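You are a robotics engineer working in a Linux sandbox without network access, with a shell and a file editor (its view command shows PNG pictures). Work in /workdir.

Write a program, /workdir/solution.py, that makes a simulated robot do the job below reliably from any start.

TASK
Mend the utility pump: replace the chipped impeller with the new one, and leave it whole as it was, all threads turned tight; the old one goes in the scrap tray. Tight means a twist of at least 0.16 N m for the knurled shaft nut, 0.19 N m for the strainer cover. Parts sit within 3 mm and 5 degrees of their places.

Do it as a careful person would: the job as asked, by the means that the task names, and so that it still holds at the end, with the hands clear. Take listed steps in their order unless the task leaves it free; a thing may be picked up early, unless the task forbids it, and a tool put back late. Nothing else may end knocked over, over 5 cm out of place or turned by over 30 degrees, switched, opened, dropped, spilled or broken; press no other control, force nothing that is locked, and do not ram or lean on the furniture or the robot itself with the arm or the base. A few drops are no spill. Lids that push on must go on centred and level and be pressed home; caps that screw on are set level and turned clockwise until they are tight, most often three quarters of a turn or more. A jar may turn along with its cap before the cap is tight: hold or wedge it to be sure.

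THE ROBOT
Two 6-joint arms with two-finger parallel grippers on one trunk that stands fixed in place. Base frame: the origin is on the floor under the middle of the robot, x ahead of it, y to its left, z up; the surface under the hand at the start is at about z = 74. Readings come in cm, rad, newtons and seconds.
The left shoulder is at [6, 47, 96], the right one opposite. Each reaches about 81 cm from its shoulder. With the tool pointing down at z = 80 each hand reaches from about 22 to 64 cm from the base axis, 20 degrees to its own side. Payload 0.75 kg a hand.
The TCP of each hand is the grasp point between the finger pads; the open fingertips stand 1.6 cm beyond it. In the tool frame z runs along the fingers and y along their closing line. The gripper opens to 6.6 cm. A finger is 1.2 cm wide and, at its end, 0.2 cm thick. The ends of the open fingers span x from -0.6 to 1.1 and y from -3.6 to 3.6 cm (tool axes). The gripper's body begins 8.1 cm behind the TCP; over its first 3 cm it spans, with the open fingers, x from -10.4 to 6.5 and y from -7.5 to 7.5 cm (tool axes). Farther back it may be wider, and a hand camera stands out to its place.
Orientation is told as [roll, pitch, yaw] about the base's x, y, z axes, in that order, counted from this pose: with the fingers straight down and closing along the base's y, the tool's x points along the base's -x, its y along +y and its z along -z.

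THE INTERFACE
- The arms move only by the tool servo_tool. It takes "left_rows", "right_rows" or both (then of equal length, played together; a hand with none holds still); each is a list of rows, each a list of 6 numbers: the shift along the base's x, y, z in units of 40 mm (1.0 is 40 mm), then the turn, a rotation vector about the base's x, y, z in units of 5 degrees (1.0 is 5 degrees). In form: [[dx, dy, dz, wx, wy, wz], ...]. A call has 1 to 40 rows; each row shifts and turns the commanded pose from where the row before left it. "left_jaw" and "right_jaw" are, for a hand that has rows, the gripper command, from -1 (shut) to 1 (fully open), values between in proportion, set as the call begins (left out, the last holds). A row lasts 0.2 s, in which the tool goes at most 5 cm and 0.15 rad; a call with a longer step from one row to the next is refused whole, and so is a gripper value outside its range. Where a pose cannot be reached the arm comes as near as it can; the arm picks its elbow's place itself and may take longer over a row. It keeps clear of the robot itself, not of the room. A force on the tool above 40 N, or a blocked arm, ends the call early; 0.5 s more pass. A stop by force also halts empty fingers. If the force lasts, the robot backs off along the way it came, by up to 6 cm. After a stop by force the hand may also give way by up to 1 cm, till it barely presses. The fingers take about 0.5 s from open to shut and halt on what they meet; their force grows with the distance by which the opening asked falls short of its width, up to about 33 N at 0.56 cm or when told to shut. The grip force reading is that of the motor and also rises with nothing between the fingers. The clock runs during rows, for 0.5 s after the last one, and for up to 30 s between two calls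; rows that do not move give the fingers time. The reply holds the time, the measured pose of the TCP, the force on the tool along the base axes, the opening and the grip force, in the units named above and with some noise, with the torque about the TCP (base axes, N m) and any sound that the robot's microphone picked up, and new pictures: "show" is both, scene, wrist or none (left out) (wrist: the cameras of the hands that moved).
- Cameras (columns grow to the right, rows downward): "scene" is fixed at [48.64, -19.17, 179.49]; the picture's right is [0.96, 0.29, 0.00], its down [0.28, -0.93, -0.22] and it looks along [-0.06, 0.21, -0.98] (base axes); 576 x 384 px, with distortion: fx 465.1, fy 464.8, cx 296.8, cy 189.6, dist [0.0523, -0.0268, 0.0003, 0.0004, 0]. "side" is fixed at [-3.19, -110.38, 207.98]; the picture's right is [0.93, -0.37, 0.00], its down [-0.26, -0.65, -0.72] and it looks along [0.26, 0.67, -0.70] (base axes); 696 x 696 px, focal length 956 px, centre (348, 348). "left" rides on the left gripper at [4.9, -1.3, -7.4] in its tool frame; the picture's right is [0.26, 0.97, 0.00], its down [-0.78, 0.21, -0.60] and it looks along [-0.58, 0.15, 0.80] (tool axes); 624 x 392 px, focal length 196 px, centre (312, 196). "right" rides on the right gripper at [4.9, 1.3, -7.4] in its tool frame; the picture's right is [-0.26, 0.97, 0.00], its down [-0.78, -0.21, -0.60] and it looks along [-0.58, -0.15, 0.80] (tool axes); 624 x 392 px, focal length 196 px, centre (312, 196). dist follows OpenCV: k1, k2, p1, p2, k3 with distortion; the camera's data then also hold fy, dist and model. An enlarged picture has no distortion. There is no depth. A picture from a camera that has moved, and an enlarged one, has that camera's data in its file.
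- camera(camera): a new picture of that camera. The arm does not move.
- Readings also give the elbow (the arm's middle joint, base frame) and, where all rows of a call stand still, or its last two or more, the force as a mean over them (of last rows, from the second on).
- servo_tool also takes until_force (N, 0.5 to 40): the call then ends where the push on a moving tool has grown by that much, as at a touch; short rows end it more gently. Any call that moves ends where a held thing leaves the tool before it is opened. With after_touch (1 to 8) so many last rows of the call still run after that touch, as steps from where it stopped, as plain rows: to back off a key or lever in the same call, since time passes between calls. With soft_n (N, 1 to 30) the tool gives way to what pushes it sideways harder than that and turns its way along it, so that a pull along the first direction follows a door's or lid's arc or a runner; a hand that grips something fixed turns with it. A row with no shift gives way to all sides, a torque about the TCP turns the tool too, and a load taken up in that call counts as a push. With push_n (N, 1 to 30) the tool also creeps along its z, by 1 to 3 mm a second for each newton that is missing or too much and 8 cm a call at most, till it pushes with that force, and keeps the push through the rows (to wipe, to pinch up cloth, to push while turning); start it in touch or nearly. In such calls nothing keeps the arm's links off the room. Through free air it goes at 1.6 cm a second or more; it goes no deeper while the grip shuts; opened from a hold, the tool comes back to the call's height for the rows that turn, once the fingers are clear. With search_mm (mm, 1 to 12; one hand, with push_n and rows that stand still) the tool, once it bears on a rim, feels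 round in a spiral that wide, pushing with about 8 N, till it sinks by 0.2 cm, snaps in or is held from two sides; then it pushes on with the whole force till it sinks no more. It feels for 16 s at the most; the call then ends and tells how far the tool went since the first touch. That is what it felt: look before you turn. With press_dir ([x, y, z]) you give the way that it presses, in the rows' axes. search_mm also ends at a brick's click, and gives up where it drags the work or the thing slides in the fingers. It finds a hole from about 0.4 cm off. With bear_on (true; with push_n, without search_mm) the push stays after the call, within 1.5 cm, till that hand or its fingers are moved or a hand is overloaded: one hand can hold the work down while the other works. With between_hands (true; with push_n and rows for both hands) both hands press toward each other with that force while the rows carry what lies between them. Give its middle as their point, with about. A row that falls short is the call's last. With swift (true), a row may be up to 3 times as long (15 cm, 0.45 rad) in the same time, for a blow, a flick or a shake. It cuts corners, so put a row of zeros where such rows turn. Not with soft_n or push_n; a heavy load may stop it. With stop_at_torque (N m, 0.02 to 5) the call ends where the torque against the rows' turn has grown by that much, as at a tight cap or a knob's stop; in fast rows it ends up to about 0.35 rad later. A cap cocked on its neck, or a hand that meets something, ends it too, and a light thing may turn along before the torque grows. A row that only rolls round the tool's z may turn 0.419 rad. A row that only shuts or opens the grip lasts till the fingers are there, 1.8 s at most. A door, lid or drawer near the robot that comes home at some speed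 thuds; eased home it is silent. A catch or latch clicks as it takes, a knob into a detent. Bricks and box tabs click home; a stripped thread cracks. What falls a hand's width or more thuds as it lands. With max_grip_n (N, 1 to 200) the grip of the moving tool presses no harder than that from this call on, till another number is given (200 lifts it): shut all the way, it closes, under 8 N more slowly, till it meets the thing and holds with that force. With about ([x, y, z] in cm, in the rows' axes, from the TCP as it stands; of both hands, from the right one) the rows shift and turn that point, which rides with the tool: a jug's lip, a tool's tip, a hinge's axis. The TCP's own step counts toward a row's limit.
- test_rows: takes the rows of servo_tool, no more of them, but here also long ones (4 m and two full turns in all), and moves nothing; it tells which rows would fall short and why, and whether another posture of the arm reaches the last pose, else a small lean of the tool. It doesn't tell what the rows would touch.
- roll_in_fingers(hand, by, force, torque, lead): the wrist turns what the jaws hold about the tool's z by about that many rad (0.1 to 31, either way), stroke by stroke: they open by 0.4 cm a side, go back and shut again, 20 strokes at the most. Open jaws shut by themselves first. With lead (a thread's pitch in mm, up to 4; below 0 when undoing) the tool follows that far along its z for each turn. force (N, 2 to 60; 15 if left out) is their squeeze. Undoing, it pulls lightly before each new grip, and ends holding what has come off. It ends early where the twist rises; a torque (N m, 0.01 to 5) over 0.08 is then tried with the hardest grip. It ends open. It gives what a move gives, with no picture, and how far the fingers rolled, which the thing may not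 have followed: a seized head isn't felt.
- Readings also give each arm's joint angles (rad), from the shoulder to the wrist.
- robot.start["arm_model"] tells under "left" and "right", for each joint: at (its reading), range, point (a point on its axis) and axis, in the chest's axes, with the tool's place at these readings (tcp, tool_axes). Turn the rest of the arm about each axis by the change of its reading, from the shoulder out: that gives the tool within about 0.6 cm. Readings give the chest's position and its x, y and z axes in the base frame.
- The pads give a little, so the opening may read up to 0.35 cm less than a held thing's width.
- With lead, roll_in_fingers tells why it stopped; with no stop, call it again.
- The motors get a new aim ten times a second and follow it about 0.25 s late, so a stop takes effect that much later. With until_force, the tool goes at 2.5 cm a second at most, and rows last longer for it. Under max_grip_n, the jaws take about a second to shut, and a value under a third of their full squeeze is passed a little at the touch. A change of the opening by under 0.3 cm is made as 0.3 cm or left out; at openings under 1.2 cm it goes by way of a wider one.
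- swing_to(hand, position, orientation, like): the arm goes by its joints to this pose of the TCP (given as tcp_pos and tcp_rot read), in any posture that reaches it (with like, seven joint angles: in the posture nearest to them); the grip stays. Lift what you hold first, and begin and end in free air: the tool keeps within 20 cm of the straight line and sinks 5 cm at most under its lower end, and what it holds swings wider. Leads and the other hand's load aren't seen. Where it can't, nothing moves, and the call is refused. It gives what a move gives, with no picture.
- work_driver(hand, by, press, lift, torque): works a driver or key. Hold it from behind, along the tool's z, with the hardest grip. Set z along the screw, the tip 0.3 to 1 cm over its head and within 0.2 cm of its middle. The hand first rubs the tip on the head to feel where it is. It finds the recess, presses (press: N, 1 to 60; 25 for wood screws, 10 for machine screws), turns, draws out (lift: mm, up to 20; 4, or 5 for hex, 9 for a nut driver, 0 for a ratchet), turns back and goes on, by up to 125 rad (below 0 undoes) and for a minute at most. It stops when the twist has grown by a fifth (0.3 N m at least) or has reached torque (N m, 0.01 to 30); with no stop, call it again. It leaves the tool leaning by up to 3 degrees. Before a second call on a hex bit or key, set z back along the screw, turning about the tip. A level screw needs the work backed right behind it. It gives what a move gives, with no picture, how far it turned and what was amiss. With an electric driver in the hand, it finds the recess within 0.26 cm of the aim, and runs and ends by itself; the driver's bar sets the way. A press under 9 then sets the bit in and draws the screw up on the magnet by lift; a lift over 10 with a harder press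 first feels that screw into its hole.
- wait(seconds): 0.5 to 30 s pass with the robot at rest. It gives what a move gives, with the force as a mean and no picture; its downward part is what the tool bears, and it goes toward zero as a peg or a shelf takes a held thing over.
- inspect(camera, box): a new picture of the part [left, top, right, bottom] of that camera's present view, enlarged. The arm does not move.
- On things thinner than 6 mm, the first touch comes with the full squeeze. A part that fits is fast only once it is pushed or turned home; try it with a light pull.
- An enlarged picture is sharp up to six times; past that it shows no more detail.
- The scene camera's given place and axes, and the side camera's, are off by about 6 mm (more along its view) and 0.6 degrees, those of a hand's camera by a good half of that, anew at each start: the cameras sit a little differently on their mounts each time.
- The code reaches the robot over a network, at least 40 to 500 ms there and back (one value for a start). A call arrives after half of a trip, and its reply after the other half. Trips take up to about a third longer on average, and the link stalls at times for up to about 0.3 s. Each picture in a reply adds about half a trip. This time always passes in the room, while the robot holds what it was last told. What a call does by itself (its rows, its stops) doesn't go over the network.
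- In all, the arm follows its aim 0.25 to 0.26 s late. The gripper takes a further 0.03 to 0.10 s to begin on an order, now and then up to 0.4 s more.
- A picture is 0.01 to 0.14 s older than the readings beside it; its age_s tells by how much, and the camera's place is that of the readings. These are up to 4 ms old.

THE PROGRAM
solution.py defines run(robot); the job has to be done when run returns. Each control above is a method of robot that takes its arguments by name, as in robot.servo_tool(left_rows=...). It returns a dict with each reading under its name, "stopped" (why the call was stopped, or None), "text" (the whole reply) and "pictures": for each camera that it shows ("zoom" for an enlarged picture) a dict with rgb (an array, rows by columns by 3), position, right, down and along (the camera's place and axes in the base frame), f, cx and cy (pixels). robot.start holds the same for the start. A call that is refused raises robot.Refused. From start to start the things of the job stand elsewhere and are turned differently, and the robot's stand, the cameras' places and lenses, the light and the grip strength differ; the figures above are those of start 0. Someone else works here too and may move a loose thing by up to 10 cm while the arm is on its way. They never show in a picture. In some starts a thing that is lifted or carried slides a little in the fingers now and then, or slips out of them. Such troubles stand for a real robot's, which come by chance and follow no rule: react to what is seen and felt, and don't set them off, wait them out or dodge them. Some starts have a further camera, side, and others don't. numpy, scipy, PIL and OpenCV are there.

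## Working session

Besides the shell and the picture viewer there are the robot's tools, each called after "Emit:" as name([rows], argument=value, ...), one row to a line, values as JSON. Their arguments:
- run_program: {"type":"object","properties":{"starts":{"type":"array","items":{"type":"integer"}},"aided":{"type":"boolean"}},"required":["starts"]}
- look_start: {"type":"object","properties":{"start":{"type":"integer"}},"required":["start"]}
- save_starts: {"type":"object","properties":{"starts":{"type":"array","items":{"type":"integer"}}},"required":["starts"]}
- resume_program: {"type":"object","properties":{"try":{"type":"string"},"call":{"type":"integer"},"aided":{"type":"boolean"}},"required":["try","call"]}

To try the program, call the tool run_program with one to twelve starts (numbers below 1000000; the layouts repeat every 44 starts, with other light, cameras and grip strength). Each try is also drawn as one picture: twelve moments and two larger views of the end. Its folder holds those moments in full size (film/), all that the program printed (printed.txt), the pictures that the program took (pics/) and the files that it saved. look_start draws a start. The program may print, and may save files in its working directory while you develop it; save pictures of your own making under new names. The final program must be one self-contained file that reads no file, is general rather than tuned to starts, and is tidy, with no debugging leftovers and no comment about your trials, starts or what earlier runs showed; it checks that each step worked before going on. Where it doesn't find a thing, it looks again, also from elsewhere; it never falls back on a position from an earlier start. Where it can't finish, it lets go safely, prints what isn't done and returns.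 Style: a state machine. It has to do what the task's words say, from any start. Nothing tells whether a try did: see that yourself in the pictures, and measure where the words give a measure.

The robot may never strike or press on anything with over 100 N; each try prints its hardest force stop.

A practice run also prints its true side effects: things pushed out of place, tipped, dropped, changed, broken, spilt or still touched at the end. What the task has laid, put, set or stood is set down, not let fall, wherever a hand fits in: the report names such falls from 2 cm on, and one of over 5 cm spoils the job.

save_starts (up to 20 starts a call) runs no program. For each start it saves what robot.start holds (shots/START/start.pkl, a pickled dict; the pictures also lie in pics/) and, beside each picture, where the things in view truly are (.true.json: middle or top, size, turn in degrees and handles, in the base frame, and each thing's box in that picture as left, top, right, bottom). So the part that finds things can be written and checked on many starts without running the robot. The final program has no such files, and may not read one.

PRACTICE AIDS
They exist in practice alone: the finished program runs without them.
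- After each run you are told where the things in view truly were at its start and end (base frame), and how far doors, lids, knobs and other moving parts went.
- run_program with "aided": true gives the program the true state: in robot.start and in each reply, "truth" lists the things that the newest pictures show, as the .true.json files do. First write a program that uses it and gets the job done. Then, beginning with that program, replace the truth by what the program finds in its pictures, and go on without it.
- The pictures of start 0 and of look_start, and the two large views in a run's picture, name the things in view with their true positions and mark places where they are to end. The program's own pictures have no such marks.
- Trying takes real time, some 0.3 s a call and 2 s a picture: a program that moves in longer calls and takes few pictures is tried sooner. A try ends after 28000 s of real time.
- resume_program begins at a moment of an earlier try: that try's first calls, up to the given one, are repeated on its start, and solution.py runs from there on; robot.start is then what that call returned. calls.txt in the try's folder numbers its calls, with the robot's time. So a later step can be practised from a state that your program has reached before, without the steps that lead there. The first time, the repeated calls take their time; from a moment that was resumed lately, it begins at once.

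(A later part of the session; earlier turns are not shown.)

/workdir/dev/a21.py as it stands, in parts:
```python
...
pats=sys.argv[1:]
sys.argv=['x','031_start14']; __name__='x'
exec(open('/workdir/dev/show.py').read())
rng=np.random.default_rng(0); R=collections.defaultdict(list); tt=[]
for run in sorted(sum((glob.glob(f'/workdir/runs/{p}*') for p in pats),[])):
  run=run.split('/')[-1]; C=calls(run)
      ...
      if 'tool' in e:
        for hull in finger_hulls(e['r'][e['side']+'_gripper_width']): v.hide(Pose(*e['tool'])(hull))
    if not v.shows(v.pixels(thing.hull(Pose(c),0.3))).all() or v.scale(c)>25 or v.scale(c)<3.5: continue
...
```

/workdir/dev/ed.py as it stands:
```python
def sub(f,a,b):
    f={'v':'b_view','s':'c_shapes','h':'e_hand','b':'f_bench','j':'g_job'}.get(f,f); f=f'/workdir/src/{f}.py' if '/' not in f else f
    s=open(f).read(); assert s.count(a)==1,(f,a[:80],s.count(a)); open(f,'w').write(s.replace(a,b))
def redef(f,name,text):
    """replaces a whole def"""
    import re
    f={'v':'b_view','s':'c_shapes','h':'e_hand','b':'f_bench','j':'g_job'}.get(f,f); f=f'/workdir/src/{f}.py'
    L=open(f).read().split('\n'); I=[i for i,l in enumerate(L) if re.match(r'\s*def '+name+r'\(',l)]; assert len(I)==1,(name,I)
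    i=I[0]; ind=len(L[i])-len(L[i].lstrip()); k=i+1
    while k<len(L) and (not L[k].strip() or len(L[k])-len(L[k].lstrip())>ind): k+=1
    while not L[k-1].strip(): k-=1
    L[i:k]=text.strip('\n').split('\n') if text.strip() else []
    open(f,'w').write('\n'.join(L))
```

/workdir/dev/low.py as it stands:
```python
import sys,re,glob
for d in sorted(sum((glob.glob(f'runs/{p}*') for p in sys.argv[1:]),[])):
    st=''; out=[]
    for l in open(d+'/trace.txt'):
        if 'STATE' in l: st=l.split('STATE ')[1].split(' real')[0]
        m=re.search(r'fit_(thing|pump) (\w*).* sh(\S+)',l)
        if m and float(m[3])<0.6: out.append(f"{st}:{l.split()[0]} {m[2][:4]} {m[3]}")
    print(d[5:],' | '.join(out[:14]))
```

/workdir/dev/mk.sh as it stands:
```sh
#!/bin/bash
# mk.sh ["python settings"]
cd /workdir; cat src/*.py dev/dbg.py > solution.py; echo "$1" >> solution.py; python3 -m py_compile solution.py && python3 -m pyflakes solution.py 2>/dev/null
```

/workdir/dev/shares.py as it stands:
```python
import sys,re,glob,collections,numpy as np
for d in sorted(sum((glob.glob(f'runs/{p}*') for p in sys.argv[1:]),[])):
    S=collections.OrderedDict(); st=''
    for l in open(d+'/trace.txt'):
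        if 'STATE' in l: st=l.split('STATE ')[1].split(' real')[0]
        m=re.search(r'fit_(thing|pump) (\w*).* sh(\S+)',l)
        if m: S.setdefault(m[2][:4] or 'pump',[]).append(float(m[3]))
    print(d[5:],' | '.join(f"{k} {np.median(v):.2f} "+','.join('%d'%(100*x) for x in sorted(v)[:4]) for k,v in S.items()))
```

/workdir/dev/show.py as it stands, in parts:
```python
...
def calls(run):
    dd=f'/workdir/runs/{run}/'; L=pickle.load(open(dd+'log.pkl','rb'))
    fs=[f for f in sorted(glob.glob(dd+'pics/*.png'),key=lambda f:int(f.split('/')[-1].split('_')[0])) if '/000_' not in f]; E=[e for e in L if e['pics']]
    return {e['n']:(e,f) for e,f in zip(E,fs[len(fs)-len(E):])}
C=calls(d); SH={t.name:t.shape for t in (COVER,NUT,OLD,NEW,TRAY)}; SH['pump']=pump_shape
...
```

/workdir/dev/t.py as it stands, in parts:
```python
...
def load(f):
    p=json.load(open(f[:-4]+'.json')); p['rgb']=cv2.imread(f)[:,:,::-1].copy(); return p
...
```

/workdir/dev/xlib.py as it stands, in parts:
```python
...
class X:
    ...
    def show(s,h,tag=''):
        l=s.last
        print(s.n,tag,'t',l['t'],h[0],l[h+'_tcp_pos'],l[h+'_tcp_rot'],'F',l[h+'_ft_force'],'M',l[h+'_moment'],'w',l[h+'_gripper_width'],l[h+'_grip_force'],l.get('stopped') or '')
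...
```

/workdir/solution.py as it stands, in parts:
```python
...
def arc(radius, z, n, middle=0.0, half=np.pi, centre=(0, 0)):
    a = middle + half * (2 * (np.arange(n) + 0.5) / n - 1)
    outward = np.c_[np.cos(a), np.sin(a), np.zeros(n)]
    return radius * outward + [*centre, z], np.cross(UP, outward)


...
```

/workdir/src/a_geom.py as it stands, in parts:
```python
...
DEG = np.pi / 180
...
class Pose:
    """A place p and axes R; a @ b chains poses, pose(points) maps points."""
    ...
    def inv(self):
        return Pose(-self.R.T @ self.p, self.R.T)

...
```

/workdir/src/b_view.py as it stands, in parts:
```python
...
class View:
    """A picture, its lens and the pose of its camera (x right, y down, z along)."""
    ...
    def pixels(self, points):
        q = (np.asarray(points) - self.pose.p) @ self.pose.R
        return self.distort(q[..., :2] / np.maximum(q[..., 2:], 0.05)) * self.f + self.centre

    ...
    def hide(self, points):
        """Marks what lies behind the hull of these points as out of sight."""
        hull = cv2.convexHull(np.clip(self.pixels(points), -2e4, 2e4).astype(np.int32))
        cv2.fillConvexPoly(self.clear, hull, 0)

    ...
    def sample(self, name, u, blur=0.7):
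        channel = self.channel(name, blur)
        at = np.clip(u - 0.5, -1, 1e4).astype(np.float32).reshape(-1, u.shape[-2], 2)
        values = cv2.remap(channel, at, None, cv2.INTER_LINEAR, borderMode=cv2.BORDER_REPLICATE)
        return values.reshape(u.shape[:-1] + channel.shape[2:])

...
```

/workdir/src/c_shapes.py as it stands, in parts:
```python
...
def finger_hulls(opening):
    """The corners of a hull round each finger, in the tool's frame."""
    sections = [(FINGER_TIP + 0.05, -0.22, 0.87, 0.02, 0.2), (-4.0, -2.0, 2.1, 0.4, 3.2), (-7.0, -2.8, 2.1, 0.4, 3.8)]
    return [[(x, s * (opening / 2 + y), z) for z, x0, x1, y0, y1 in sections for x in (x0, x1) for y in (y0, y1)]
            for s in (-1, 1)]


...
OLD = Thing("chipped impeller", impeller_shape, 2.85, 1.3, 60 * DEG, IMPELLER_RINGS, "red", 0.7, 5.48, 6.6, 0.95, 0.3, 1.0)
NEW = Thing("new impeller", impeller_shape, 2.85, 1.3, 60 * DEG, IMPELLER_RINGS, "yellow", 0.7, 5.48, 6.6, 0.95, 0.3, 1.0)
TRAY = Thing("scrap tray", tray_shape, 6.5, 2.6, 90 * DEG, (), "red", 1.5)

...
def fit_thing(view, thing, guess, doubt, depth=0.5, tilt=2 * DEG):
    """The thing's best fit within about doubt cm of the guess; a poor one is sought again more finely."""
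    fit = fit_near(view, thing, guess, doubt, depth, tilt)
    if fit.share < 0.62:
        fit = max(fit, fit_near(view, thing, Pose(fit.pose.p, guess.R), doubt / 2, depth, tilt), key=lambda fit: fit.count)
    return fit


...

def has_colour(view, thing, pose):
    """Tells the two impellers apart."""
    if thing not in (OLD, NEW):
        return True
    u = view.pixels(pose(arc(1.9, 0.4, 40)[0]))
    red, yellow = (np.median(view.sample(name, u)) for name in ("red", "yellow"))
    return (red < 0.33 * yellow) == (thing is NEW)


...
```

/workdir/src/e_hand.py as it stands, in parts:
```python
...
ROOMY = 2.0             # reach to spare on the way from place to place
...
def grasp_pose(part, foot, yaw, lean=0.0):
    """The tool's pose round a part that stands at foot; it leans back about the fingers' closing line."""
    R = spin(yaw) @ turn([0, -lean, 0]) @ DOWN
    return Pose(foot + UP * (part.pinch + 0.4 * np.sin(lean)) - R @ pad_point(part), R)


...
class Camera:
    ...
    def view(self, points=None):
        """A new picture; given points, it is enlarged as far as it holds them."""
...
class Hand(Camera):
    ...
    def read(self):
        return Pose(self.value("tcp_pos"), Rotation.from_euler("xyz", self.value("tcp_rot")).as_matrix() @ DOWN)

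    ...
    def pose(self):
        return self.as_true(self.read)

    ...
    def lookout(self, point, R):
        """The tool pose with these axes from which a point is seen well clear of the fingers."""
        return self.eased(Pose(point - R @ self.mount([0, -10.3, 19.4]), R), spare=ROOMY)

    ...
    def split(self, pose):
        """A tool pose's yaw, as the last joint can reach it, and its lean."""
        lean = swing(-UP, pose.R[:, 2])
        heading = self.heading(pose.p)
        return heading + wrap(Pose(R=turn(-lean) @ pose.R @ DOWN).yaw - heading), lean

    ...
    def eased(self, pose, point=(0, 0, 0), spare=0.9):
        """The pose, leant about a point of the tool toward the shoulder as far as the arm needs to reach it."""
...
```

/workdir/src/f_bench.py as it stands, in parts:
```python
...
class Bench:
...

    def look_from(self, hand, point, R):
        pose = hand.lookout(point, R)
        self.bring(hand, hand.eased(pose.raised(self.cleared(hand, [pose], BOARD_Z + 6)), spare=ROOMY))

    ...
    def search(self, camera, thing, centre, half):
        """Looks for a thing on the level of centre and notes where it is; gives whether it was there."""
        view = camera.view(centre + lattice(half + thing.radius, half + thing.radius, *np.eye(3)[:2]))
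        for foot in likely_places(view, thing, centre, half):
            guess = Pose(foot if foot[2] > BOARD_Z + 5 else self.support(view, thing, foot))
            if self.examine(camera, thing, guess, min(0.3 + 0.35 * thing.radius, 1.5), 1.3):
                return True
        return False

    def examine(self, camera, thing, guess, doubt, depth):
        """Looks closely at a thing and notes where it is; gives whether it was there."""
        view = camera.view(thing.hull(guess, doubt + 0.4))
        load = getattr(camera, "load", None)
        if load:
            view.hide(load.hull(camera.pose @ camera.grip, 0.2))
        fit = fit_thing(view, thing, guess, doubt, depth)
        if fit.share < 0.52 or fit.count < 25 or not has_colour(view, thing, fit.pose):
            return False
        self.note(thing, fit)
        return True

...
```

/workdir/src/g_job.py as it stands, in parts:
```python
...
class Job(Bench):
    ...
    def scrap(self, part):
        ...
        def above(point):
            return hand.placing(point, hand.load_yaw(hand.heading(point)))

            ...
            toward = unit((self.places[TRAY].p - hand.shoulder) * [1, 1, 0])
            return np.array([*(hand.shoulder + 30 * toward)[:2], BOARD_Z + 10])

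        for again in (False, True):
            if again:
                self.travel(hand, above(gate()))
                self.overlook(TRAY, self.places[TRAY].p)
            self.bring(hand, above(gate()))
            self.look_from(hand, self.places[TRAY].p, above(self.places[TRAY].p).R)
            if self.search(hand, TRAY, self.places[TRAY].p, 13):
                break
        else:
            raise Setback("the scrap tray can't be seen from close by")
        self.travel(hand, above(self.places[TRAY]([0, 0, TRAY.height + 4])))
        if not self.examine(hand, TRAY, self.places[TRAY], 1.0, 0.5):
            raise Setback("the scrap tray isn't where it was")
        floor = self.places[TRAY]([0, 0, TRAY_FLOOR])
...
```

```bash
cd /workdir && cat > dev/a22.py <<'E'
import sys,collections
pats=sys.argv[1:]
sys.argv=['x','031_start14']; __name__='x'
exec(open('/workdir/dev/show.py').read())
for run in sorted(sum((glob.glob(f'/workdir/runs/{p}*') for p in pats),[])):
  run=run.split('/')[-1]; C=calls(run); out=[]
  for n,(e,f) in C.items():
    for x in e.get('fits',[]):
      if x[0]!='scrap tray' or 'tool' not in e: continue
      v=View(load(f),Pose(*e['vpose'])); tool=Pose(*e['tool'])
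      for hull in finger_hulls(e['r'][e['side']+'_gripper_width']): v.hide(tool(hull))
      if e['load']: 
          g=grasp_pose(OLD,np.zeros(3),0,18*DEG).inv(); v.hide(OLD.hull(tool@g,0.2))
      o=[]
      for doubt in (1.5,3.0):
        fit=fit_thing(v,TRAY,Pose(x[4],x[5]),doubt,1.3); o.append(f"{fit.agree}/{fit.seen}".replace('  ',' ').replace('[ ','[')+f"{(fit.pose.p-x[1])[:2].round(1)}")
      out.append(f"{n} "+' '.join(o))
  print(run,*out,sep='\n   ')
E
python3 dev/a22.py 031_start5 031_start11 031_start8 030_start7
```

```text
030_start7
   217 [0 18 16 8]/[0 19 20 9][-0.1 -0.2] [0 16 14 0]/[0 17 20 10][-0.4 -0.7]
   220 [2 14 0 17]/[3 15 0 18][-0.3 -0.1] [2 14 0 17]/[3 15 0 18][-0.3 -0.1]
   237 [18 18 11 14]/[20 20 15 20][ 0. -0.] [18 18 10 14]/[20 20 15 20][-0. -0.]
031_start11
   226 [0 9 0 17]/[0 11 12 20][-0.  0.] [0 9 13 18]/[0 9 20 18][ 1.4 -0.1]
   234 [0 8 12 19]/[0 8 20 20][ 0.1 -0.1] [0 8 12 19]/[0 8 20 20][ 0.1 -0.1]
   237 [3 11 0 14]/[4 11 0 15][-0.  0.] [3 11 0 14]/[4 11 0 15][-0.  0.]
   257 [18 18 11 16]/[20 20 15 20][-0. -0.] [18 18 11 16]/[20 20 15 20][ 0. -0.]
031_start5
   231 [0 14 0 10]/[4 14 5 14][-0. -0.] [0 16 10 10]/[3 18 14 10][1.8 1.2]
   239 [0 15 0 10]/[3 15 6 14][0. 0.] [0 16 10 10]/[2 18 14 10][1.7 1.2]
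   241 [0 15 6 9]/[0 15 17 10][2.1 1.5] [0 15 12 9]/[0 15 18 9][2.5 1.7]
   248 [0 18 11 7]/[0 19 20 7][0. 0.] [0 18 9 6]/[0 20 20 7][-0.4 -0.3]
   251 [0 14 6 13]/[1 15 6 14][-0. -0.] [0 14 6 13]/[1 15 6 14][-0.  0.]
   266 [16 7 8 18]/[16 19 16 19][-0.  0.] [16 17 4 18]/[17 18 15 19][-0.2 -0. ]
031_start8
   242 [0 10 16 14]/[0 11 20 15][0. 0.] [0 10 16 14]/[0 11 20 15][-0.  0.]
   245 [1 12 0 16]/[2 12 0 17][-0.  0.] [0 13 0 17]/[0 13 0 18][ 0.4 -0. ]
   259 [18 15 15 17]/[20 20 20 20][ 0.  -0.2] [18 18 13 18]/[20 20 20 20][-0.2 -0.1]
```

```bash
cd /workdir && python3 - <<'E'
import sys; sys.path.insert(0,'dev')
from ed import *
redef('h','lookout','''    def lookout(self, point, R, distance):
        """The tool pose with these axes from which a point is seen well clear of the fingers."""
        return self.eased(Pose(point - R @ self.mount(distance * np.array([0, -0.47, 0.88])), R), spare=ROOMY)
''')
sub('b','''    def look_from(self, hand, point, R):
        pose = hand.lookout(point, R)''','''    def look_from(self, hand, point, R, distance=22.0):
        pose = hand.lookout(point, R, distance)''')
sub('b','min(0.3 + 0.35 * thing.radius, 1.5), 1.3)','3.0 if thing is TRAY else 0.3 + 0.3 * thing.radius, 1.3)')
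sub('b','''        if fit.share < 0.52 or fit.count < 25 or not has_colour(view, thing, fit.pose):
            return False
''','''        if fit.share < 0.52 or fit.count < 20 or not is_like(view, thing, fit):
            return False
''')
redef('s','has_colour','''def is_like(view, thing, fit):
    """Tells the two impellers apart, and a fit of the whole tray from one that has slid along two of its sides."""
    if thing in (OLD, NEW):
        u = view.pixels(fit.pose(arc(1.9, 0.4, 40)[0]))
        red, yellow = (np.median(view.sample(name, u)) for name in ("red", "yellow"))
        return (red < 0.33 * yellow) == (thing is NEW)
    return thing is not TRAY or np.all(fit.agree >= 0.25 * fit.seen - 1)
''')
sub('j','above(self.places[TRAY].p).R)','above(self.places[TRAY].p).R, 30.0)')
E
sh dev/mk.sh && python3 -c "import solution"
```

```text
(no output)
```

Emit:
run_program(starts=[3,4,5,6,9,10,14,15,17,18,19,56], aided=true)

```text
start 3: the program ran to its end; ended at 1090 s after 535 calls; force stops 0; side effects: none; picture: runs/032_start3/film.png
truly, at the start (base frame, cm): new impeller middle [31.0, -2.5, 76.9], turned -90.0 degrees; strainer cover middle [38.5, 10.0, 90.3], turned -90.0 degrees; scrap tray inside top [53.2, -29.8, 74.4], turned -101.0 degrees; utility pump middle [40.0, 10.0, 83.0], turned -90.0 degrees; pump repair board middle [36.5, 10.0, 75.5], turned -90.0 degrees; leaflet middle [64.6, 11.7, 87.3], turned -102.0 degrees; scrap tray middle [53.2, -29.8, 75.3], turned -101.0 degrees
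truly, at the end (base frame, cm): new impeller middle [38.3, 10.2, 88.9], turned -32.0 degrees; strainer cover middle [38.3, 10.2, 90.3], turned 12.0 degrees; chipped impeller middle [53.2, -29.1, 75.1], turned 137.0 degrees; scrap tray inside top [52.8, -29.9, 74.4], turned -100.0 degrees; scrap tray middle [52.8, -29.9, 75.3], turned -100.0 degrees; utility pump middle [39.8, 10.2, 83.0], turned -90.0 degrees
[0 t0 r0] survey
[23 t22 r27] unscrew cover
[48 t88 r77] park cover
[64 t117 r105] unscrew nut
[135 t282 r265] park nut
[152 t315 r301] pull old
[172 t361 r354] pass old on
[194 t395 r390] fetch old
[224 t443 r421] scrap old
[252 t491 r461] fetch new
[288 t544 r493] slip new on
[317 t590 r547] press new home
[324 t607 r575] fetch nut
[346 t640 r595] start nut
[368 t688 r649] tighten nut
[452 t929 r906] fetch cover
[473 t961 r928] start cover
[498 t1014 r989] tighten cover
[533 t1085 r1051] withdraw
The new impeller is in, nut and cover are tight, and the old impeller lies in the scrap tray.

start 4: the program ran to its end; ended at 733 s after 463 calls; force stops 0; side effects: none; picture: runs/032_start4/film.png
truly, at the start (base frame, cm): new impeller middle [36.0, 2.5, 76.9], turned -90.0 degrees; strainer cover middle [43.5, 15.0, 90.3], turned -90.0 degrees; scrap tray inside top [64.8, -22.2, 74.4], turned -80.0 degrees; utility pump middle [45.0, 15.0, 83.0], turned -90.0 degrees; pump repair board middle [41.5, 15.0, 75.5], turned -90.0 degrees; leaflet middle [66.9, 8.9, 87.3], turned -83.0 degrees; scrap tray middle [64.8, -22.2, 75.3], turned -80.0 degrees
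truly, at the end (base frame, cm): new impeller middle [43.4, 15.1, 88.9], turned -31.0 degrees; knurled shaft nut middle [43.4, 15.1, 90.1], turned -66.0 degrees; strainer cover middle [39.3, 35.4, 78.5], turned 40.0 degrees; chipped impeller middle [64.6, -21.5, 75.1], turned 144.0 degrees; scrap tray inside top [64.6, -22.3, 74.4], turned -79.0 degrees; utility pump middle [44.9, 15.1, 83.0], turned -90.0 degrees; pump repair board middle [41.5, 15.0, 75.5], turned -90.0 degrees; leaflet middle [66.9, 8.9, 87.3], turned -83.0 degrees
[0 t0 r0] survey
[26 t18 r23] unscrew cover
[50 t67 r68] park cover
[66 t89 r90] unscrew nut
[135 t222 r222] park nut
[152 t244 r244] pull old
[171 t274 r273] pass old on
[190 t297 r296] fetch old
[212 t326 r318] scrap old
[249 t373 r360] fetch new
[278 t406 r382] slip new on
[307 t439 r422] press new home
[314 t453 r448] fetch nut
[341 t481 r466] start nut
[366 t518 r512] tighten nut
[442 t709 r753] fetch cover
~~~~^^^^^^^^^^^^^^^^^^^^^^^^^^^^^^^^^^^^^^
  File "solution.py", line 1627, in g
    r=f(*a,**k); note('   ',name,extra(a,r)); return r
  File "solution.py", line 473, in fit_thing
    fit = max(fit, fit_near(view, thing, Pose(fit.pose.p, guess.R), doubt / 2, depth, tilt), key=lambda fit: fit.count)
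                   ~~~~~~~~^^^^^^^^^^^^^^^^^^^^^^^^^^^^^^^^^^^^^^^^^^^^^^^^^^^^^^^^^^^^^^^^
  File "solution.py", line 483, in fit_near
    starts = best_poses(view, thing.shape, guess, shifts.reshape(-1, 3), [guess.R[:, 2] * yaw for yaw in yaws],
                        max(1.5, 0.7 * step * scale), middle, keep=4)
  File "solution.py", line 241, in best_poses
    step = edges.contrast(view.sample(edges.channel, inner, gap / 2) - view.sample(edges.channel, outer, gap / 2))
                          ~~~~~~~~~~~^^^^^^^^^^^^^^^^^^^^^^^^^^^^^^^
  File "solution.py", line 151, in sample
    values = cv2.remap(channel, at, None, cv2.INTER_LINEAR, borderMode=cv2.BORDER_REPLICATE)
cv2.error: OpenCV(4.12.0) /io/opencv/modules/imgproc/src/imgwarp.cpp:1713: error: (-215:Assertion failed) dst.cols < SHRT_MAX && dst.rows < SHRT_MAX && src.cols < SHRT_MAX && src.rows < SHRT_MAX in function 'remap'

start 5: the program ran to its end; ended at 836 s after 528 calls; force stops 0; side effects: none; picture: runs/032_start5/film.png
truly, at the start (base frame, cm): new impeller middle [36.0, 7.5, 76.9], turned -90.0 degrees; strainer cover middle [43.5, 20.0, 90.3], turned -90.0 degrees; scrap tray inside top [54.1, -21.5, 74.4], turned -56.0 degrees; utility pump middle [45.0, 20.0, 83.0], turned -90.0 degrees; scrap tray middle [54.1, -21.5, 75.3], turned -56.0 degrees; pump repair board middle [41.5, 20.0, 75.5], turned -90.0 degrees
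truly, at the end (base frame, cm): new impeller middle [43.3, 20.1, 88.9], turned -31.0 degrees; strainer cover middle [43.3, 20.1, 90.3], turned 9.0 degrees; chipped impeller middle [53.9, -21.5, 75.1], turned 148.0 degrees; scrap tray inside top [53.7, -21.5, 74.4], turned -55.0 degrees; utility pump middle [44.8, 20.1, 83.0], turned -90.0 degrees; pump repair board middle [41.4, 20.0, 75.5], turned -90.0 degrees; scrap tray middle [53.7, -21.5, 75.3], turned -55.0 degrees
[0 t0 r0] survey
[19 t18 r18] unscrew cover
[42 t64 r62] park cover
[59 t87 r84] unscrew nut
[129 t219 r213] park nut
[144 t239 r233] pull old
[165 t281 r286] pass old on
[181 t301 r308] fetch old
[214 t340 r333] scrap old
[243 t374 r365] fetch new
[280 t415 r391] slip new on
[306 t445 r427] press new home
[313 t459 r452] fetch nut
[339 t484 r469] start nut
[360 t520 r515] tighten nut
[447 t711 r710] fetch cover
[467 t734 r728] start cover
[492 t775 r776] tighten cover
[526 t831 r832] withdraw
The new impeller is in, nut and cover are tight, and the old impeller lies in the scrap tray.

start 6: the program ran to its end; ended at 371 s after 302 calls; force stops 0; side effects: none; picture: runs/032_start6/film.png
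truly, at the start (base frame, cm): new impeller middle [36.0, -2.5, 76.9], turned -90.0 degrees; strainer cover middle [43.5, 10.0, 90.3], turned -90.0 degrees; scrap tray inside top [53.9, -39.1, 74.4], turned -89.0 degrees; utility pump middle [45.0, 10.0, 83.0], turned -90.0 degrees; scrap tray middle [53.9, -39.1, 75.3], turned -89.0 degrees; pump repair board middle [41.5, 10.0, 75.5], turned -90.0 degrees
truly, at the end (base frame, cm): new impeller middle [36.0, -2.5, 76.9], turned -90.0 degrees; strainer cover middle [43.2, 8.9, 90.9], turned 172.0 degrees; scrap tray inside top [53.9, -39.1, 74.4], turned -89.0 degrees; scrap tray middle [53.9, -39.1, 75.3], turned -89.0 degrees
[0 t0 r0] survey
[25 t20 r24] unscrew cover
unscrew cover: the strainer cover has left the fingers.
[52 t77 r70] park cover
park cover: the strainer cover isn't where it was.
[66 t96 r90] park cover
park cover: the strainer cover is nowhere to be seen.
[114 t151 r135] park cover
park cover: the strainer cover is nowhere to be seen.
[161 t206 r181] park cover
park cover: the strainer cover is nowhere to be seen.
[208 t260 r229] park cover
park cover: the strainer cover is nowhere to be seen.
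[256 t316 r279] park cover
park cover: the strainer cover is nowhere to be seen.
Not done: park cover, unscrew nut, park nut, pull old, pass old on, fetch old, scrap old, fetch new, slip new on, press new home, fetch nut, start nut, tighten nut, fetch cover, start cover, tighten cover.

start 9: the program ran to its end; ended at 1043 s after 546 calls; force stops 0; side effects: none; picture: runs/032_start9/film.png
truly, at the start (base frame, cm): new impeller middle [31.0, -2.5, 76.9], turned -90.0 degrees; strainer cover middle [38.5, 10.0, 90.3], turned -90.0 degrees; scrap tray inside top [60.3, -25.1, 74.4], turned -118.0 degrees; utility pump middle [40.0, 10.0, 83.0], turned -90.0 degrees; pump repair board middle [36.5, 10.0, 75.5], turned -90.0 degrees; leaflet middle [68.6, 12.5, 87.3], turned -88.0 degrees
truly, at the end (base frame, cm): new impeller middle [38.4, 10.1, 88.9], turned -31.0 degrees; strainer cover middle [38.4, 10.1, 90.3], turned 6.0 degrees; chipped impeller middle [60.2, -25.0, 75.1], turned 143.0 degrees; scrap tray inside top [59.8, -25.3, 74.4], turned -117.0 degrees
[0 t0 r0] survey
[35 t45 r40] unscrew cover
[60 t102 r88] park cover
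[76 t130 r112] unscrew nut
[152 t292 r263] park nut
[169 t323 r295] pull old
[185 t354 r327] pass old on
[203 t383 r359] fetch old
[226 t420 r385] scrap old
scrap old: the scrap tray isn't where it was.
[234 t434 r398] fetch old
[235 t434 r400] scrap old
[263 t477 r437] fetch new
[288 t513 r462] slip new on
[315 t551 r507] press new home
[322 t568 r535] fetch nut
[343 t597 r555] start nut
[366 t645 r602] tighten nut
[457 t881 r859] fetch cover
[482 t915 r882] start cover
[507 t967 r941] tighten cover
[544 t1038 r1004] withdraw
The new impeller is in, nut and cover are tight, and the old impeller lies in the scrap tray.

start 10: the program ran to its end; ended at 930 s after 533 calls; force stops 0; side effects: none; picture: runs/032_start10/film.png
truly, at the start (base frame, cm): new impeller middle [36.0, 7.5, 76.9], turned -90.0 degrees; strainer cover middle [43.5, 20.0, 90.3], turned -90.0 degrees; scrap tray inside top [66.0, -22.1, 74.4], turned -110.0 degrees; utility pump middle [45.0, 20.0, 83.0], turned -90.0 degrees; pump repair board middle [41.5, 20.0, 75.5], turned -90.0 degrees; leaflet middle [69.1, 23.3, 87.3], turned -79.0 degrees
truly, at the end (base frame, cm): new impeller middle [43.4, 20.0, 88.9], turned -31.0 degrees; strainer cover middle [43.4, 20.0, 90.3], turned 8.0 degrees; chipped impeller middle [66.1, -22.2, 75.1], turned -159.0 degrees; scrap tray inside top [65.4, -22.3, 74.4], turned -110.0 degrees; utility pump middle [44.9, 20.0, 83.0], turned -90.0 degrees; pump repair board middle [41.5, 20.0, 75.5], turned -90.0 degrees
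[0 t0 r0] survey
[19 t20 r17] unscrew cover
[42 t70 r63] park cover
[60 t97 r89] unscrew nut
[134 t247 r234] park nut
[151 t272 r260] pull old
[168 t302 r291] pass old on
[186 t328 r316] fetch old
fetch old: the fingers didn't get the chipped impeller.
[207 t360 r335] pass old on
[213 t363 r339] fetch old
[238 t393 r361] scrap old
[268 t435 r397] fetch new
[288 t461 r416] slip new on
[314 t495 r454] press new home
[321 t511 r482] fetch nut
[343 t536 r499] start nut
[377 t590 r562] tighten nut
[455 t797 r805] fetch cover
[475 t823 r825] start cover
[499 t868 r878] tighten cover
[531 t925 r931] withdraw
The new impeller is in, nut and cover are tight, and the old impeller lies in the scrap tray.

start 14: the program ran to its end; ended at 917 s after 561 calls; force stops 0; side effects: none; picture: runs/032_start14/film.png
truly, at the start (base frame, cm): new impeller middle [31.0, -7.5, 76.9], turned -90.0 degrees; strainer cover middle [38.5, 5.0, 90.3], turned -90.0 degrees; scrap tray inside top [48.0, -36.0, 74.4], turned -128.0 degrees; utility pump middle [40.0, 5.0, 83.0], turned -90.0 degrees; pump repair board middle [36.5, 5.0, 75.5], turned -90.0 degrees; scrap tray middle [48.0, -36.0, 75.3], turned -128.0 degrees; leaflet middle [68.3, 5.9, 87.3], turned -87.0 degrees
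truly, at the end (base frame, cm): new impeller middle [38.4, 5.1, 88.9], turned -91.0 degrees; strainer cover middle [38.4, 5.1, 90.3], turned 7.0 degrees; chipped impeller middle [48.1, -35.9, 75.1], turned 134.0 degrees; scrap tray inside top [47.9, -36.0, 74.4], turned -128.0 degrees; scrap tray middle [47.9, -36.0, 75.3], turned -128.0 degrees
[0 t0 r0] survey
[19 t19 r19] unscrew cover
[45 t69 r62] park cover
[62 t94 r87] unscrew nut
[128 t228 r218] park nut
[143 t252 r244] pull old
[161 t281 r273] pass old on
[186 t313 r307] fetch old
fetch old: the chipped impeller isn't where it was.
[198 t331 r320] pass old on
[203 t334 r324] fetch old
[225 t359 r342] scrap old
[250 t391 r371] fetch new
fetch new: the fingers didn't get the new impeller.
[281 t430 r394] re-lay new
[286 t433 r398] fetch new
[305 t456 r416] slip new on
[333 t490 r456] press new home
[340 t504 r482] fetch nut
[369 t540 r507] start nut
[391 t578 r549] tighten nut
[477 t778 r789] fetch cover
[495 t801 r808] start cover
[525 t852 r869] tighten cover
[559 t912 r930] withdraw
The new impeller is in, nut and cover are tight, and the old impeller lies in the scrap tray.

start 15: the program ran to its end; ended at 868 s after 521 calls; force stops 0; side effects: none; picture: runs/032_start15/film.png
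truly, at the start (base frame, cm): new impeller middle [36.0, -2.5, 76.9], turned -90.0 degrees; strainer cover middle [43.5, 10.0, 90.3], turned -90.0 degrees; scrap tray inside top [57.8, -32.2, 74.4], turned -66.0 degrees; utility pump middle [45.0, 10.0, 83.0], turned -90.0 degrees; pump repair board middle [41.5, 10.0, 75.5], turned -90.0 degrees; scrap tray middle [57.8, -32.2, 75.3], turned -66.0 degrees
truly, at the end (base frame, cm): new impeller middle [43.3, 10.1, 88.9], turned 26.0 degrees; strainer cover middle [43.3, 10.1, 90.3], turned -8.0 degrees; chipped impeller middle [58.3, -32.3, 75.1], turned 137.0 degrees; scrap tray inside top [57.8, -32.2, 74.4], turned -66.0 degrees; scrap tray middle [57.8, -32.2, 75.3], turned -66.0 degrees
[0 t0 r0] survey
[33 t34 r31] unscrew cover
[58 t85 r78] park cover
[75 t109 r100] unscrew nut
[144 t246 r242] park nut
[161 t271 r270] pull old
[180 t304 r308] pass old on
[200 t329 r333] fetch old
[225 t361 r355] scrap old
[252 t396 r386] fetch new
[274 t424 r407] slip new on
[303 t460 r449] press new home
[310 t475 r479] fetch nut
[332 t503 r498] start nut
[353 t538 r547] tighten nut
[433 t728 r777] fetch cover
[457 t756 r798] start cover
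[485 t804 r855] tighten cover
[519 t863 r916] withdraw
The new impeller is in, nut and cover are tight, and the old impeller lies in the scrap tray.

start 17: the program ran to its end; ended at 1011 s after 507 calls; force stops 0; side effects: none; picture: runs/032_start17/film.png
truly, at the start (base frame, cm): new impeller middle [36.0, 2.5, 76.9], turned -90.0 degrees; strainer cover middle [43.5, 15.0, 90.3], turned -90.0 degrees; scrap tray inside top [66.0, -32.1, 74.4], turned -85.0 degrees; utility pump middle [45.0, 15.0, 83.0], turned -90.0 degrees; pump repair board middle [41.5, 15.0, 75.5], turned -90.0 degrees
truly, at the end (base frame, cm): new impeller middle [43.4, 15.1, 88.9], turned -31.0 degrees; strainer cover middle [43.4, 15.1, 90.3], turned 7.0 degrees; chipped impeller middle [65.8, -31.9, 75.1], turned 136.0 degrees; scrap tray inside top [65.5, -32.3, 74.4], turned -86.0 degrees; utility pump middle [44.9, 15.1, 83.0], turned -90.0 degrees; pump repair board middle [41.5, 15.0, 75.5], turned -90.0 degrees
[0 t0 r0] survey
[19 t22 r22] unscrew cover
[43 t82 r72] park cover
[59 t109 r97] unscrew nut
[134 t273 r254] park nut
[152 t303 r287] pull old
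[169 t339 r326] pass old on
[187 t368 r355] fetch old
[213 t409 r383] scrap old
[242 t455 r422] fetch new
[263 t487 r445] slip new on
[291 t529 r492] press new home
[298 t546 r529] fetch nut
[320 t577 r551] start nut
[343 t624 r610] tighten nut
[423 t852 r896] fetch cover
[447 t887 r918] start cover
[474 t942 r981] tighten cover
[505 t1005 r1036] withdraw
The new impeller is in, nut and cover are tight, and the old impeller lies in the scrap tray.

start 18: the program ran to its end; ended at 830 s after 527 calls; force stops 0; side effects: none; picture: runs/032_start18/film.png
truly, at the start (base frame, cm): new impeller middle [41.0, 2.5, 76.9], turned -90.0 degrees; strainer cover middle [48.5, 15.0, 90.3], turned -90.0 degrees; scrap tray inside top [55.1, -33.8, 74.4], turned -106.0 degrees; utility pump middle [50.0, 15.0, 83.0], turned -90.0 degrees; pump repair board middle [46.5, 15.0, 75.5], turned -90.0 degrees
truly, at the end (base frame, cm): new impeller middle [48.4, 15.1, 88.9], turned -31.0 degrees; strainer cover middle [48.4, 15.1, 90.3], turned 5.0 degrees; chipped impeller middle [55.1, -33.4, 75.1], turned 122.0 degrees; scrap tray inside top [54.9, -33.6, 74.4], turned -106.0 degrees; scrap tray middle [54.9, -33.6, 75.3], turned -106.0 degrees; utility pump middle [49.9, 15.1, 83.0], turned -90.0 degrees
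[0 t0 r0] survey
[19 t18 r15] unscrew cover
[42 t62 r58] park cover
[58 t84 r78] unscrew nut
[135 t221 r213] park nut
[152 t243 r231] pull old
[170 t270 r260] pass old on
[191 t295 r286] fetch old
[219 t328 r311] scrap old
scrap old: the scrap tray isn't where it was.
[228 t339 r322] fetch old
[229 t339 r323] scrap old
scrap old: the scrap tray isn't where it was.
[237 t349 r332] fetch old
[238 t349 r333] scrap old
[261 t382 r372] fetch new
[285 t409 r392] slip new on
[313 t441 r428] press new home
[322 t459 r461] fetch nut
[345 t482 r477] start nut
[366 t514 r520] tighten nut
[445 t705 r760] fetch cover
[464 t726 r777] start cover
[492 t771 r833] tighten cover
[525 t826 r891] withdraw
The new impeller is in, nut and cover are tight, and the old impeller lies in the scrap tray.

start 19: the program ran to its end; ended at 828 s after 520 calls; force stops 0; side effects: none; picture: runs/032_start19/film.png
truly, at the start (base frame, cm): new impeller middle [31.0, -7.5, 76.9], turned -90.0 degrees; strainer cover middle [38.5, 5.0, 90.3], turned -90.0 degrees; scrap tray inside top [46.1, -32.5, 74.4], turned -111.0 degrees; utility pump middle [40.0, 5.0, 83.0], turned -90.0 degrees; pump repair board middle [36.5, 5.0, 75.5], turned -90.0 degrees; scrap tray middle [46.1, -32.5, 75.3], turned -111.0 degrees; leaflet middle [68.2, -4.6, 87.3], turned -85.0 degrees
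truly, at the end (base frame, cm): new impeller middle [38.4, 5.2, 88.9], turned -92.0 degrees; strainer cover middle [38.4, 5.2, 90.3], turned 8.0 degrees; chipped impeller middle [46.3, -32.9, 75.1], turned 141.0 degrees; scrap tray inside top [46.1, -33.1, 74.4], turned -112.0 degrees; scrap tray middle [46.1, -33.1, 75.3], turned -112.0 degrees
[0 t0 r0] survey
[23 t19 r20] unscrew cover
[48 t68 r64] park cover
[63 t89 r85] unscrew nut
[130 t221 r216] park nut
[146 t243 r238] pull old
[166 t275 r273] pass old on
[193 t306 r308] fetch old
[221 t342 r341] scrap old
[245 t371 r369] fetch new
[268 t398 r388] slip new on
[296 t430 r424] press new home
[305 t448 r454] fetch nut
[330 t474 r472] start nut
[363 t522 r527] tighten nut
[440 t702 r710] fetch cover
[460 t726 r729] start cover
[486 t769 r782] tighten cover
[518 t823 r837] withdraw
The new impeller is in, nut and cover are tight, and the old impeller lies in the scrap tray.

start 56: the program ran to its end; ended at 97 s after 84 calls; force stops 9, the hardest at 40 N; side effects: pump cover is still touched; picture: runs/032_start56/film.png
truly, at the start (base frame, cm): new impeller middle [31.0, -12.5, 76.9], turned -90.0 degrees; strainer cover middle [38.5, 0.0, 90.3], turned -90.0 degrees; scrap tray inside top [63.1, -35.4, 74.4], turned -113.0 degrees; utility pump middle [40.0, 0.0, 83.0], turned -90.0 degrees; pump repair board middle [36.5, 0.0, 75.5], turned -90.0 degrees; scrap tray middle [63.1, -35.4, 75.3], turned -113.0 degrees; leaflet middle [66.5, 5.5, 87.3], turned -78.0 degrees
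truly, at the end (base frame, cm): new impeller middle [31.0, -12.5, 76.9], turned -90.0 degrees; strainer cover middle [37.2, -2.4, 92.6], turned 156.0 degrees; chipped impeller middle [38.4, -0.1, 88.9], turned -90.0 degrees; scrap tray inside top [63.1, -35.4, 74.4], turned -113.0 degrees; utility pump middle [39.9, -0.1, 83.0], turned -90.0 degrees; pump repair board middle [36.5, 0.0, 75.5], turned -90.0 degrees; leaflet middle [66.5, 5.5, 87.3], turned -78.0 degrees
[0 t0 r0] survey
[24 t18 r21] unscrew cover
[60 t73 r69] park cover
park cover: the right hand was stopped on its way.
[62 t74 r71] park cover
park cover: the right hand was stopped on its way.
[69 t80 r76] park cover
park cover: the right hand was stopped on its way.
[72 t82 r79] park cover
park cover: the right hand was stopped on its way.
[75 t85 r81] park cover
park cover: the right hand was stopped on its way.
[76 t86 r82] park cover
park cover: the right hand was stopped on its way.
While giving up: the right hand was stopped on its way.
While giving up: the right hand was stopped on its way.
While giving up: the right hand was stopped on its way.
Not done: park cover, unscrew nut, park nut, pull old, pass old on, fetch old, scrap old, fetch new, slip new on, press new home, fetch nut, start nut, tighten nut, fetch cover, start cover, tighten cover.
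```

```bash
cd /workdir
sed -n '/STATE unscrew cover/,/^114/p' runs/032_start6/trace.txt | cut -c1-200 | head -64
```

```text
25 t20 STATE unscrew cover real 24
26 t32    go [1]  l [43.69 10.08 97.94] y-201 [2.1 1.4] F[-13.  13.  -5.] Mz0.11 w5.81 
27 t33    go [1]  l [43.75 10.02 96.33] y-201 [2.1 1.3] F[ 6. -4.  4.] Mz0.01 w5.81 
28 t33     fit_board [ 8 25 24 38] d[ 0.37 -0.34 -0.11] [-0.1 -0.6  0.6] err[0.3 0.2 0.1]
30 t35    level [2]  l [43.57 10.2  95.38] y-202 [0.3 0.2] F[ 12. -10.   0.] Mz-0.08 w5.81 
31 t35     fit_thing strainer cover [43.68  9.45 87.17] y-1 t0.3 [117  28] sh0.95 | [43.5, 10.0, 90.3] [87.2, 93.4] y-90.0 t0
31 t35     fit_pump [43.74  9.45 87.23] y-1 t0.0 [38 15] sh0.90 [0.01 0.01 0.03]
32 t35     fit_thing strainer cover [43.68  9.45 87.16] y-1 t0.3 [117  28] sh0.95 | [43.5, 10.0, 90.3] [87.2, 93.4] y-90.0 t0
32 t35     fit_pump [43.74  9.45 87.23] y-1 t0.0 [38 14] sh0.90 [0.01 0.01 0.04]
32 t35    level [0]  l [43.57 10.2  95.38] y-202 [0.3 0.2] F[ 12. -10.   0.] Mz-0.08 w5.81 
37 t44    settle [5] True l [43.65  9.54 93.46] y-201 [-0.6 -0.7] F[ 3. -2.  4.] Mz-0.13 w5.81 
38 t45    grab [1] True l [43.64  9.53 93.45] y-201 [-0.4 -0.8] F[-5.  6.  0.] Mz0.11 w4.1 | [43.5, 10.0, 90.3] [87.2, 93.4] y-90.0 t0
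39 t51    roll [1]  l [43.65  9.54 93.72] y112 [-0.8 -1.9] F[-8. 10. -5.] Mz-0.18 w4.08 | [43.5, 10.0, 90.6] [87.6, 93.7] y-139.0 t0
40 t53    let_go [1]  l [43.32  9.66 95.1 ] y113 [-0.  -0.9] F[-4.  5. -4.] Mz-0.03 w5.78 
41 t57    roll [1]  l [43.47  9.52 95.82] y-201 [-0.5 -0.6] F[-0. -0.  1.] Mz0.11 w5.78 
42 t57     fit_thing strainer cover [43.7   9.49 87.51] y-5 t0.3 [117  28] sh0.95 | [43.5, 10.0, 90.6] [87.6, 93.7] y-139.0 t0
42 t57     fit_pump [43.76  9.48 87.23] y-0 t0.0 [36 13] sh0.89 [0.01 0.01 0.04]
42 t57    level [0]  l [43.47  9.52 95.82] y-201 [-0.5 -0.6] F[-0. -0.  1.] Mz0.11 w5.78 
47 t64    settle [5] True l [43.64  9.58 93.76] y-202 [-0.6 -0.8] F[-6.  4.  1.] Mz0.07 w5.78 
48 t66    grab [1] True l [43.64  9.55 93.74] y-202 [-0.7 -0.9] F[ 2. -4.  6.] Mz0.1 w4.16 | [43.5, 10.0, 90.6] [87.6, 93.7] y-139.0 t0
49 t71    roll [1]  l [43.68  9.78 94.  ] y112 [-1.  -1.7] F[-9. 10. -3.] Mz-0.09 w4.21 | [43.5, 10.1, 91.0] [87.7, 94.3] y175.0 t2
50 t74    comes_away [1] True l [43.65  9.79 96.09] y112 [-0.5 -1.1] F[-9.  8. -4.] Mz0.02 w4.21 | [43.5, 10.2, 93.1] [89.8, 96.4] y175.0 t2
51 t76   STOP stopped in row 5 (left hand): the held thing left the tool; the commanded pose is now the measured one
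52 t77 STATE park cover real 70
53 t83    go [1]  l [44.32  8.74 95.81] y-74 [1.5 1.4] F[-11.  12.   7.] Mz0.09 w0.0 
54 t83     fit_board [11  0 18  0] d[ 0.11 -0.03 -0.  ] [-0.1 -0.1  0.2] err[0.7 0.9 0.3]
57 t83     fit_thing strainer cover [44.47  8.17 88.11] y4 t0.9 [45  4] sh0.60 | [44.2, 8.8, 90.9] [86.9, 94.9] y169.0 t9
58 t87    go [1]  l [44.38  8.79 98.22] y-74 [1.5 1.3] F[-12.  11.  -4.] Mz0.1 w5.78 
59 t89    go [1]  l [44.7  8.1 98.4] y-45 [1.6 2.6] F[ 2. -1.  2.] Mz-0.05 w5.78 
60 t90    level [1]  l [44.81  8.19 98.18] y-45 [0.2 0.3] F[-3.  5. -3.] Mz-0.07 w5.78 
61 t90     fit_thing strainer cover [44.74  7.49 89.59] y8 t6.9 [108  19] sh0.90 | [43.2, 8.9, 90.9] [87.1, 94.6] y172.0 t9
61 t90    level [0]  l [44.81  8.19 98.18] y-45 [0.2 0.3] F[-3.  5. -3.] Mz-0.07 w5.78 
65 t96    settle [4] True l [44.77  7.36 97.04] y-45 [0.4 0.6] F[ 9. -8.  2.] Mz-0.12 w5.78 
66 t96     fit_thing strainer cover [44.04  8.26 88.59] y2 t7.5 [18 10] sh0.17 | [43.2, 8.9, 90.9] [87.1, 94.6] y172.0 t9
66 t96 STATE park cover real 90
67 t99    go [1]  l [44.7   6.9  98.92] y-45 [-3.1 -1.8] F[ 16. -16.   5.] Mz0.07 w5.78 
68 t100    go [1]  l [ 44.66   6.95 100.52] y-45 [-3.4 -2.2] F[-4.  5. -4.] Mz0.08 w5.78 
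69 t102    go [1]  l [ 45.79   6.55 103.21] y-46 [-7.7 -6.4] F[ 6. -6. -2.] Mz0.05 w5.78 
70 t102     fit_board [32  0  7 32] d[ 0.26  0.19 -0.19] [ 0.3 -0.3  0.9] err[0.6 0.5 0.2]
72 t102     fit_thing strainer cover [56.86  8.26 74.63] y6 t0.8 [18  6] sh0.15 | [43.2, 8.9, 90.9] [87.1, 94.6] y172.0 t9
74 t102     fit_thing strainer cover [43.3   8.17 87.77] y-9 t2.2 [65  6] sh0.51 | [43.2, 8.9, 90.9] [87.1, 94.6] y172.0 t9
75 t109    go [1]  l [ 30.31  46.74 105.37] y0 [-0.7  2.2] F[ 6. -2.  1.] Mz0.11 w5.78 
76 t110    go [1]  l [ 30.17  46.84 104.7 ] y0 [-0.8  2.6] F[ 7. -1.  4.] Mz0.07 w5.78 
78 t110     fit_thing strainer cover [46.83 12.41 75.61] y6 t1.4 [46  7] sh0.31 | [43.2, 8.9, 90.9] [87.1, 94.6] y172.0 t9
79 t110     fit_thing strainer cover [41.77 12.98 75.81] y-6 t0.6 [18 14] sh0.18 | [43.2, 8.9, 90.9] [87.1, 94.6] y172.0 t9
81 t110     fit_thing strainer cover [46.89 12.47 75.52] y6 t2.2 [57  0] sh0.33 | [43.2, 8.9, 90.9] [87.1, 94.6] y172.0 t9
82 t110     fit_thing strainer cover [63.63 -3.4  74.02] y8 t0.8 [17 11] sh0.16 | [43.2, 8.9, 90.9] [87.1, 94.6] y172.0 t9
83 t110     fit_thing strainer cover [71.74 14.92 74.15] y-7 t0.3 [17 11] sh0.17 | [43.2, 8.9, 90.9] [87.1, 94.6] y172.0 t9
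85 t110     fit_thing strainer cover [64.23 -2.74 74.18] y-1 t0.6 [24 14] sh0.22 | [43.2, 8.9, 90.9] [87.1, 94.6] y172.0 t9
87 t110     fit_thing strainer cover [39.62 21.05 76.  ] y-3 t1.5 [23  3] sh0.17 | [43.2, 8.9, 90.9] [87.1, 94.6] y172.0 t9
88 t110     fit_thing strainer cover [40.21 11.73 75.42] y6 t0.3 [10  9] sh0.13 | [43.2, 8.9, 90.9] [87.1, 94.6] y172.0 t9
89 t110     fit_thing strainer cover [47.74 12.67 74.98] y5 t0.7 [15 11] sh0.17 | [43.2, 8.9, 90.9] [87.1, 94.6] y172.0 t9
91 t110     fit_thing strainer cover [39.59 21.16 75.89] y-3 t1.4 [21  3] sh0.16 | [43.2, 8.9, 90.9] [87.1, 94.6] y172.0 t9
92 t110     fit_thing strainer cover [40.31 11.47 75.72] y-9 t0.4 [12 10] sh0.14 | [43.2, 8.9, 90.9] [87.1, 94.6] y172.0 t9
93 t110     fit_thing strainer cover [47.33 12.42 74.6 ] y-1 t1.0 [16 10] sh0.17 | [43.2, 8.9, 90.9] [87.1, 94.6] y172.0 t9
95 t110     fit_thing strainer cover [39.62 21.03 76.02] y-3 t1.2 [19  2] sh0.14 | [43.2, 8.9, 90.9] [87.1, 94.6] y172.0 t9
96 t110     fit_thing strainer cover [40.61  9.49 73.94] y-4 t0.3 [12  8] sh0.13 | [43.2, 8.9, 90.9] [87.1, 94.6] y172.0 t9
97 t110     fit_thing strainer cover [ -1.61 -37.05  74.22] y2 t0.4 [ 8 11] sh0.12 | [43.2, 8.9, 90.9] [87.1, 94.6] y172.0 t9
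98 t124    go [1]  l [42.72  9.   99.83] y-46 [1.4 2.5] F[-13.  14.  -5.] Mz0.09 w5.78 
100 t124     fit_thing strainer cover [47.5   8.54 75.93] y-0 t0.5 [10  6] sh0.09 | [43.2, 8.9, 90.9] [87.1, 94.6] y172.0 t9
101 t124     fit_thing strainer cover [61.91 -2.66 76.3 ] y7 t1.1 [17  6] sh0.16 | [43.2, 8.9, 90.9] [87.1, 94.6] y172.0 t9
102 t130    go [1]  l [ 30.25  46.92 104.46] y0 [-0.7  2.1] F[ 7. -2.  3.] Mz0.05 w5.78 
103 t133    go [1]  r [ 43.09 -10.06  97.74] y45 [0.4 0.9] F[-8. -9. -3.] Mz-0.13 w6.59 
105 t138    go [1]  r [ 30.26 -46.71 104.34] y0 [ 0.8 -0.4] F[7. 1. 2.] Mz-0.13 w6.59 
```

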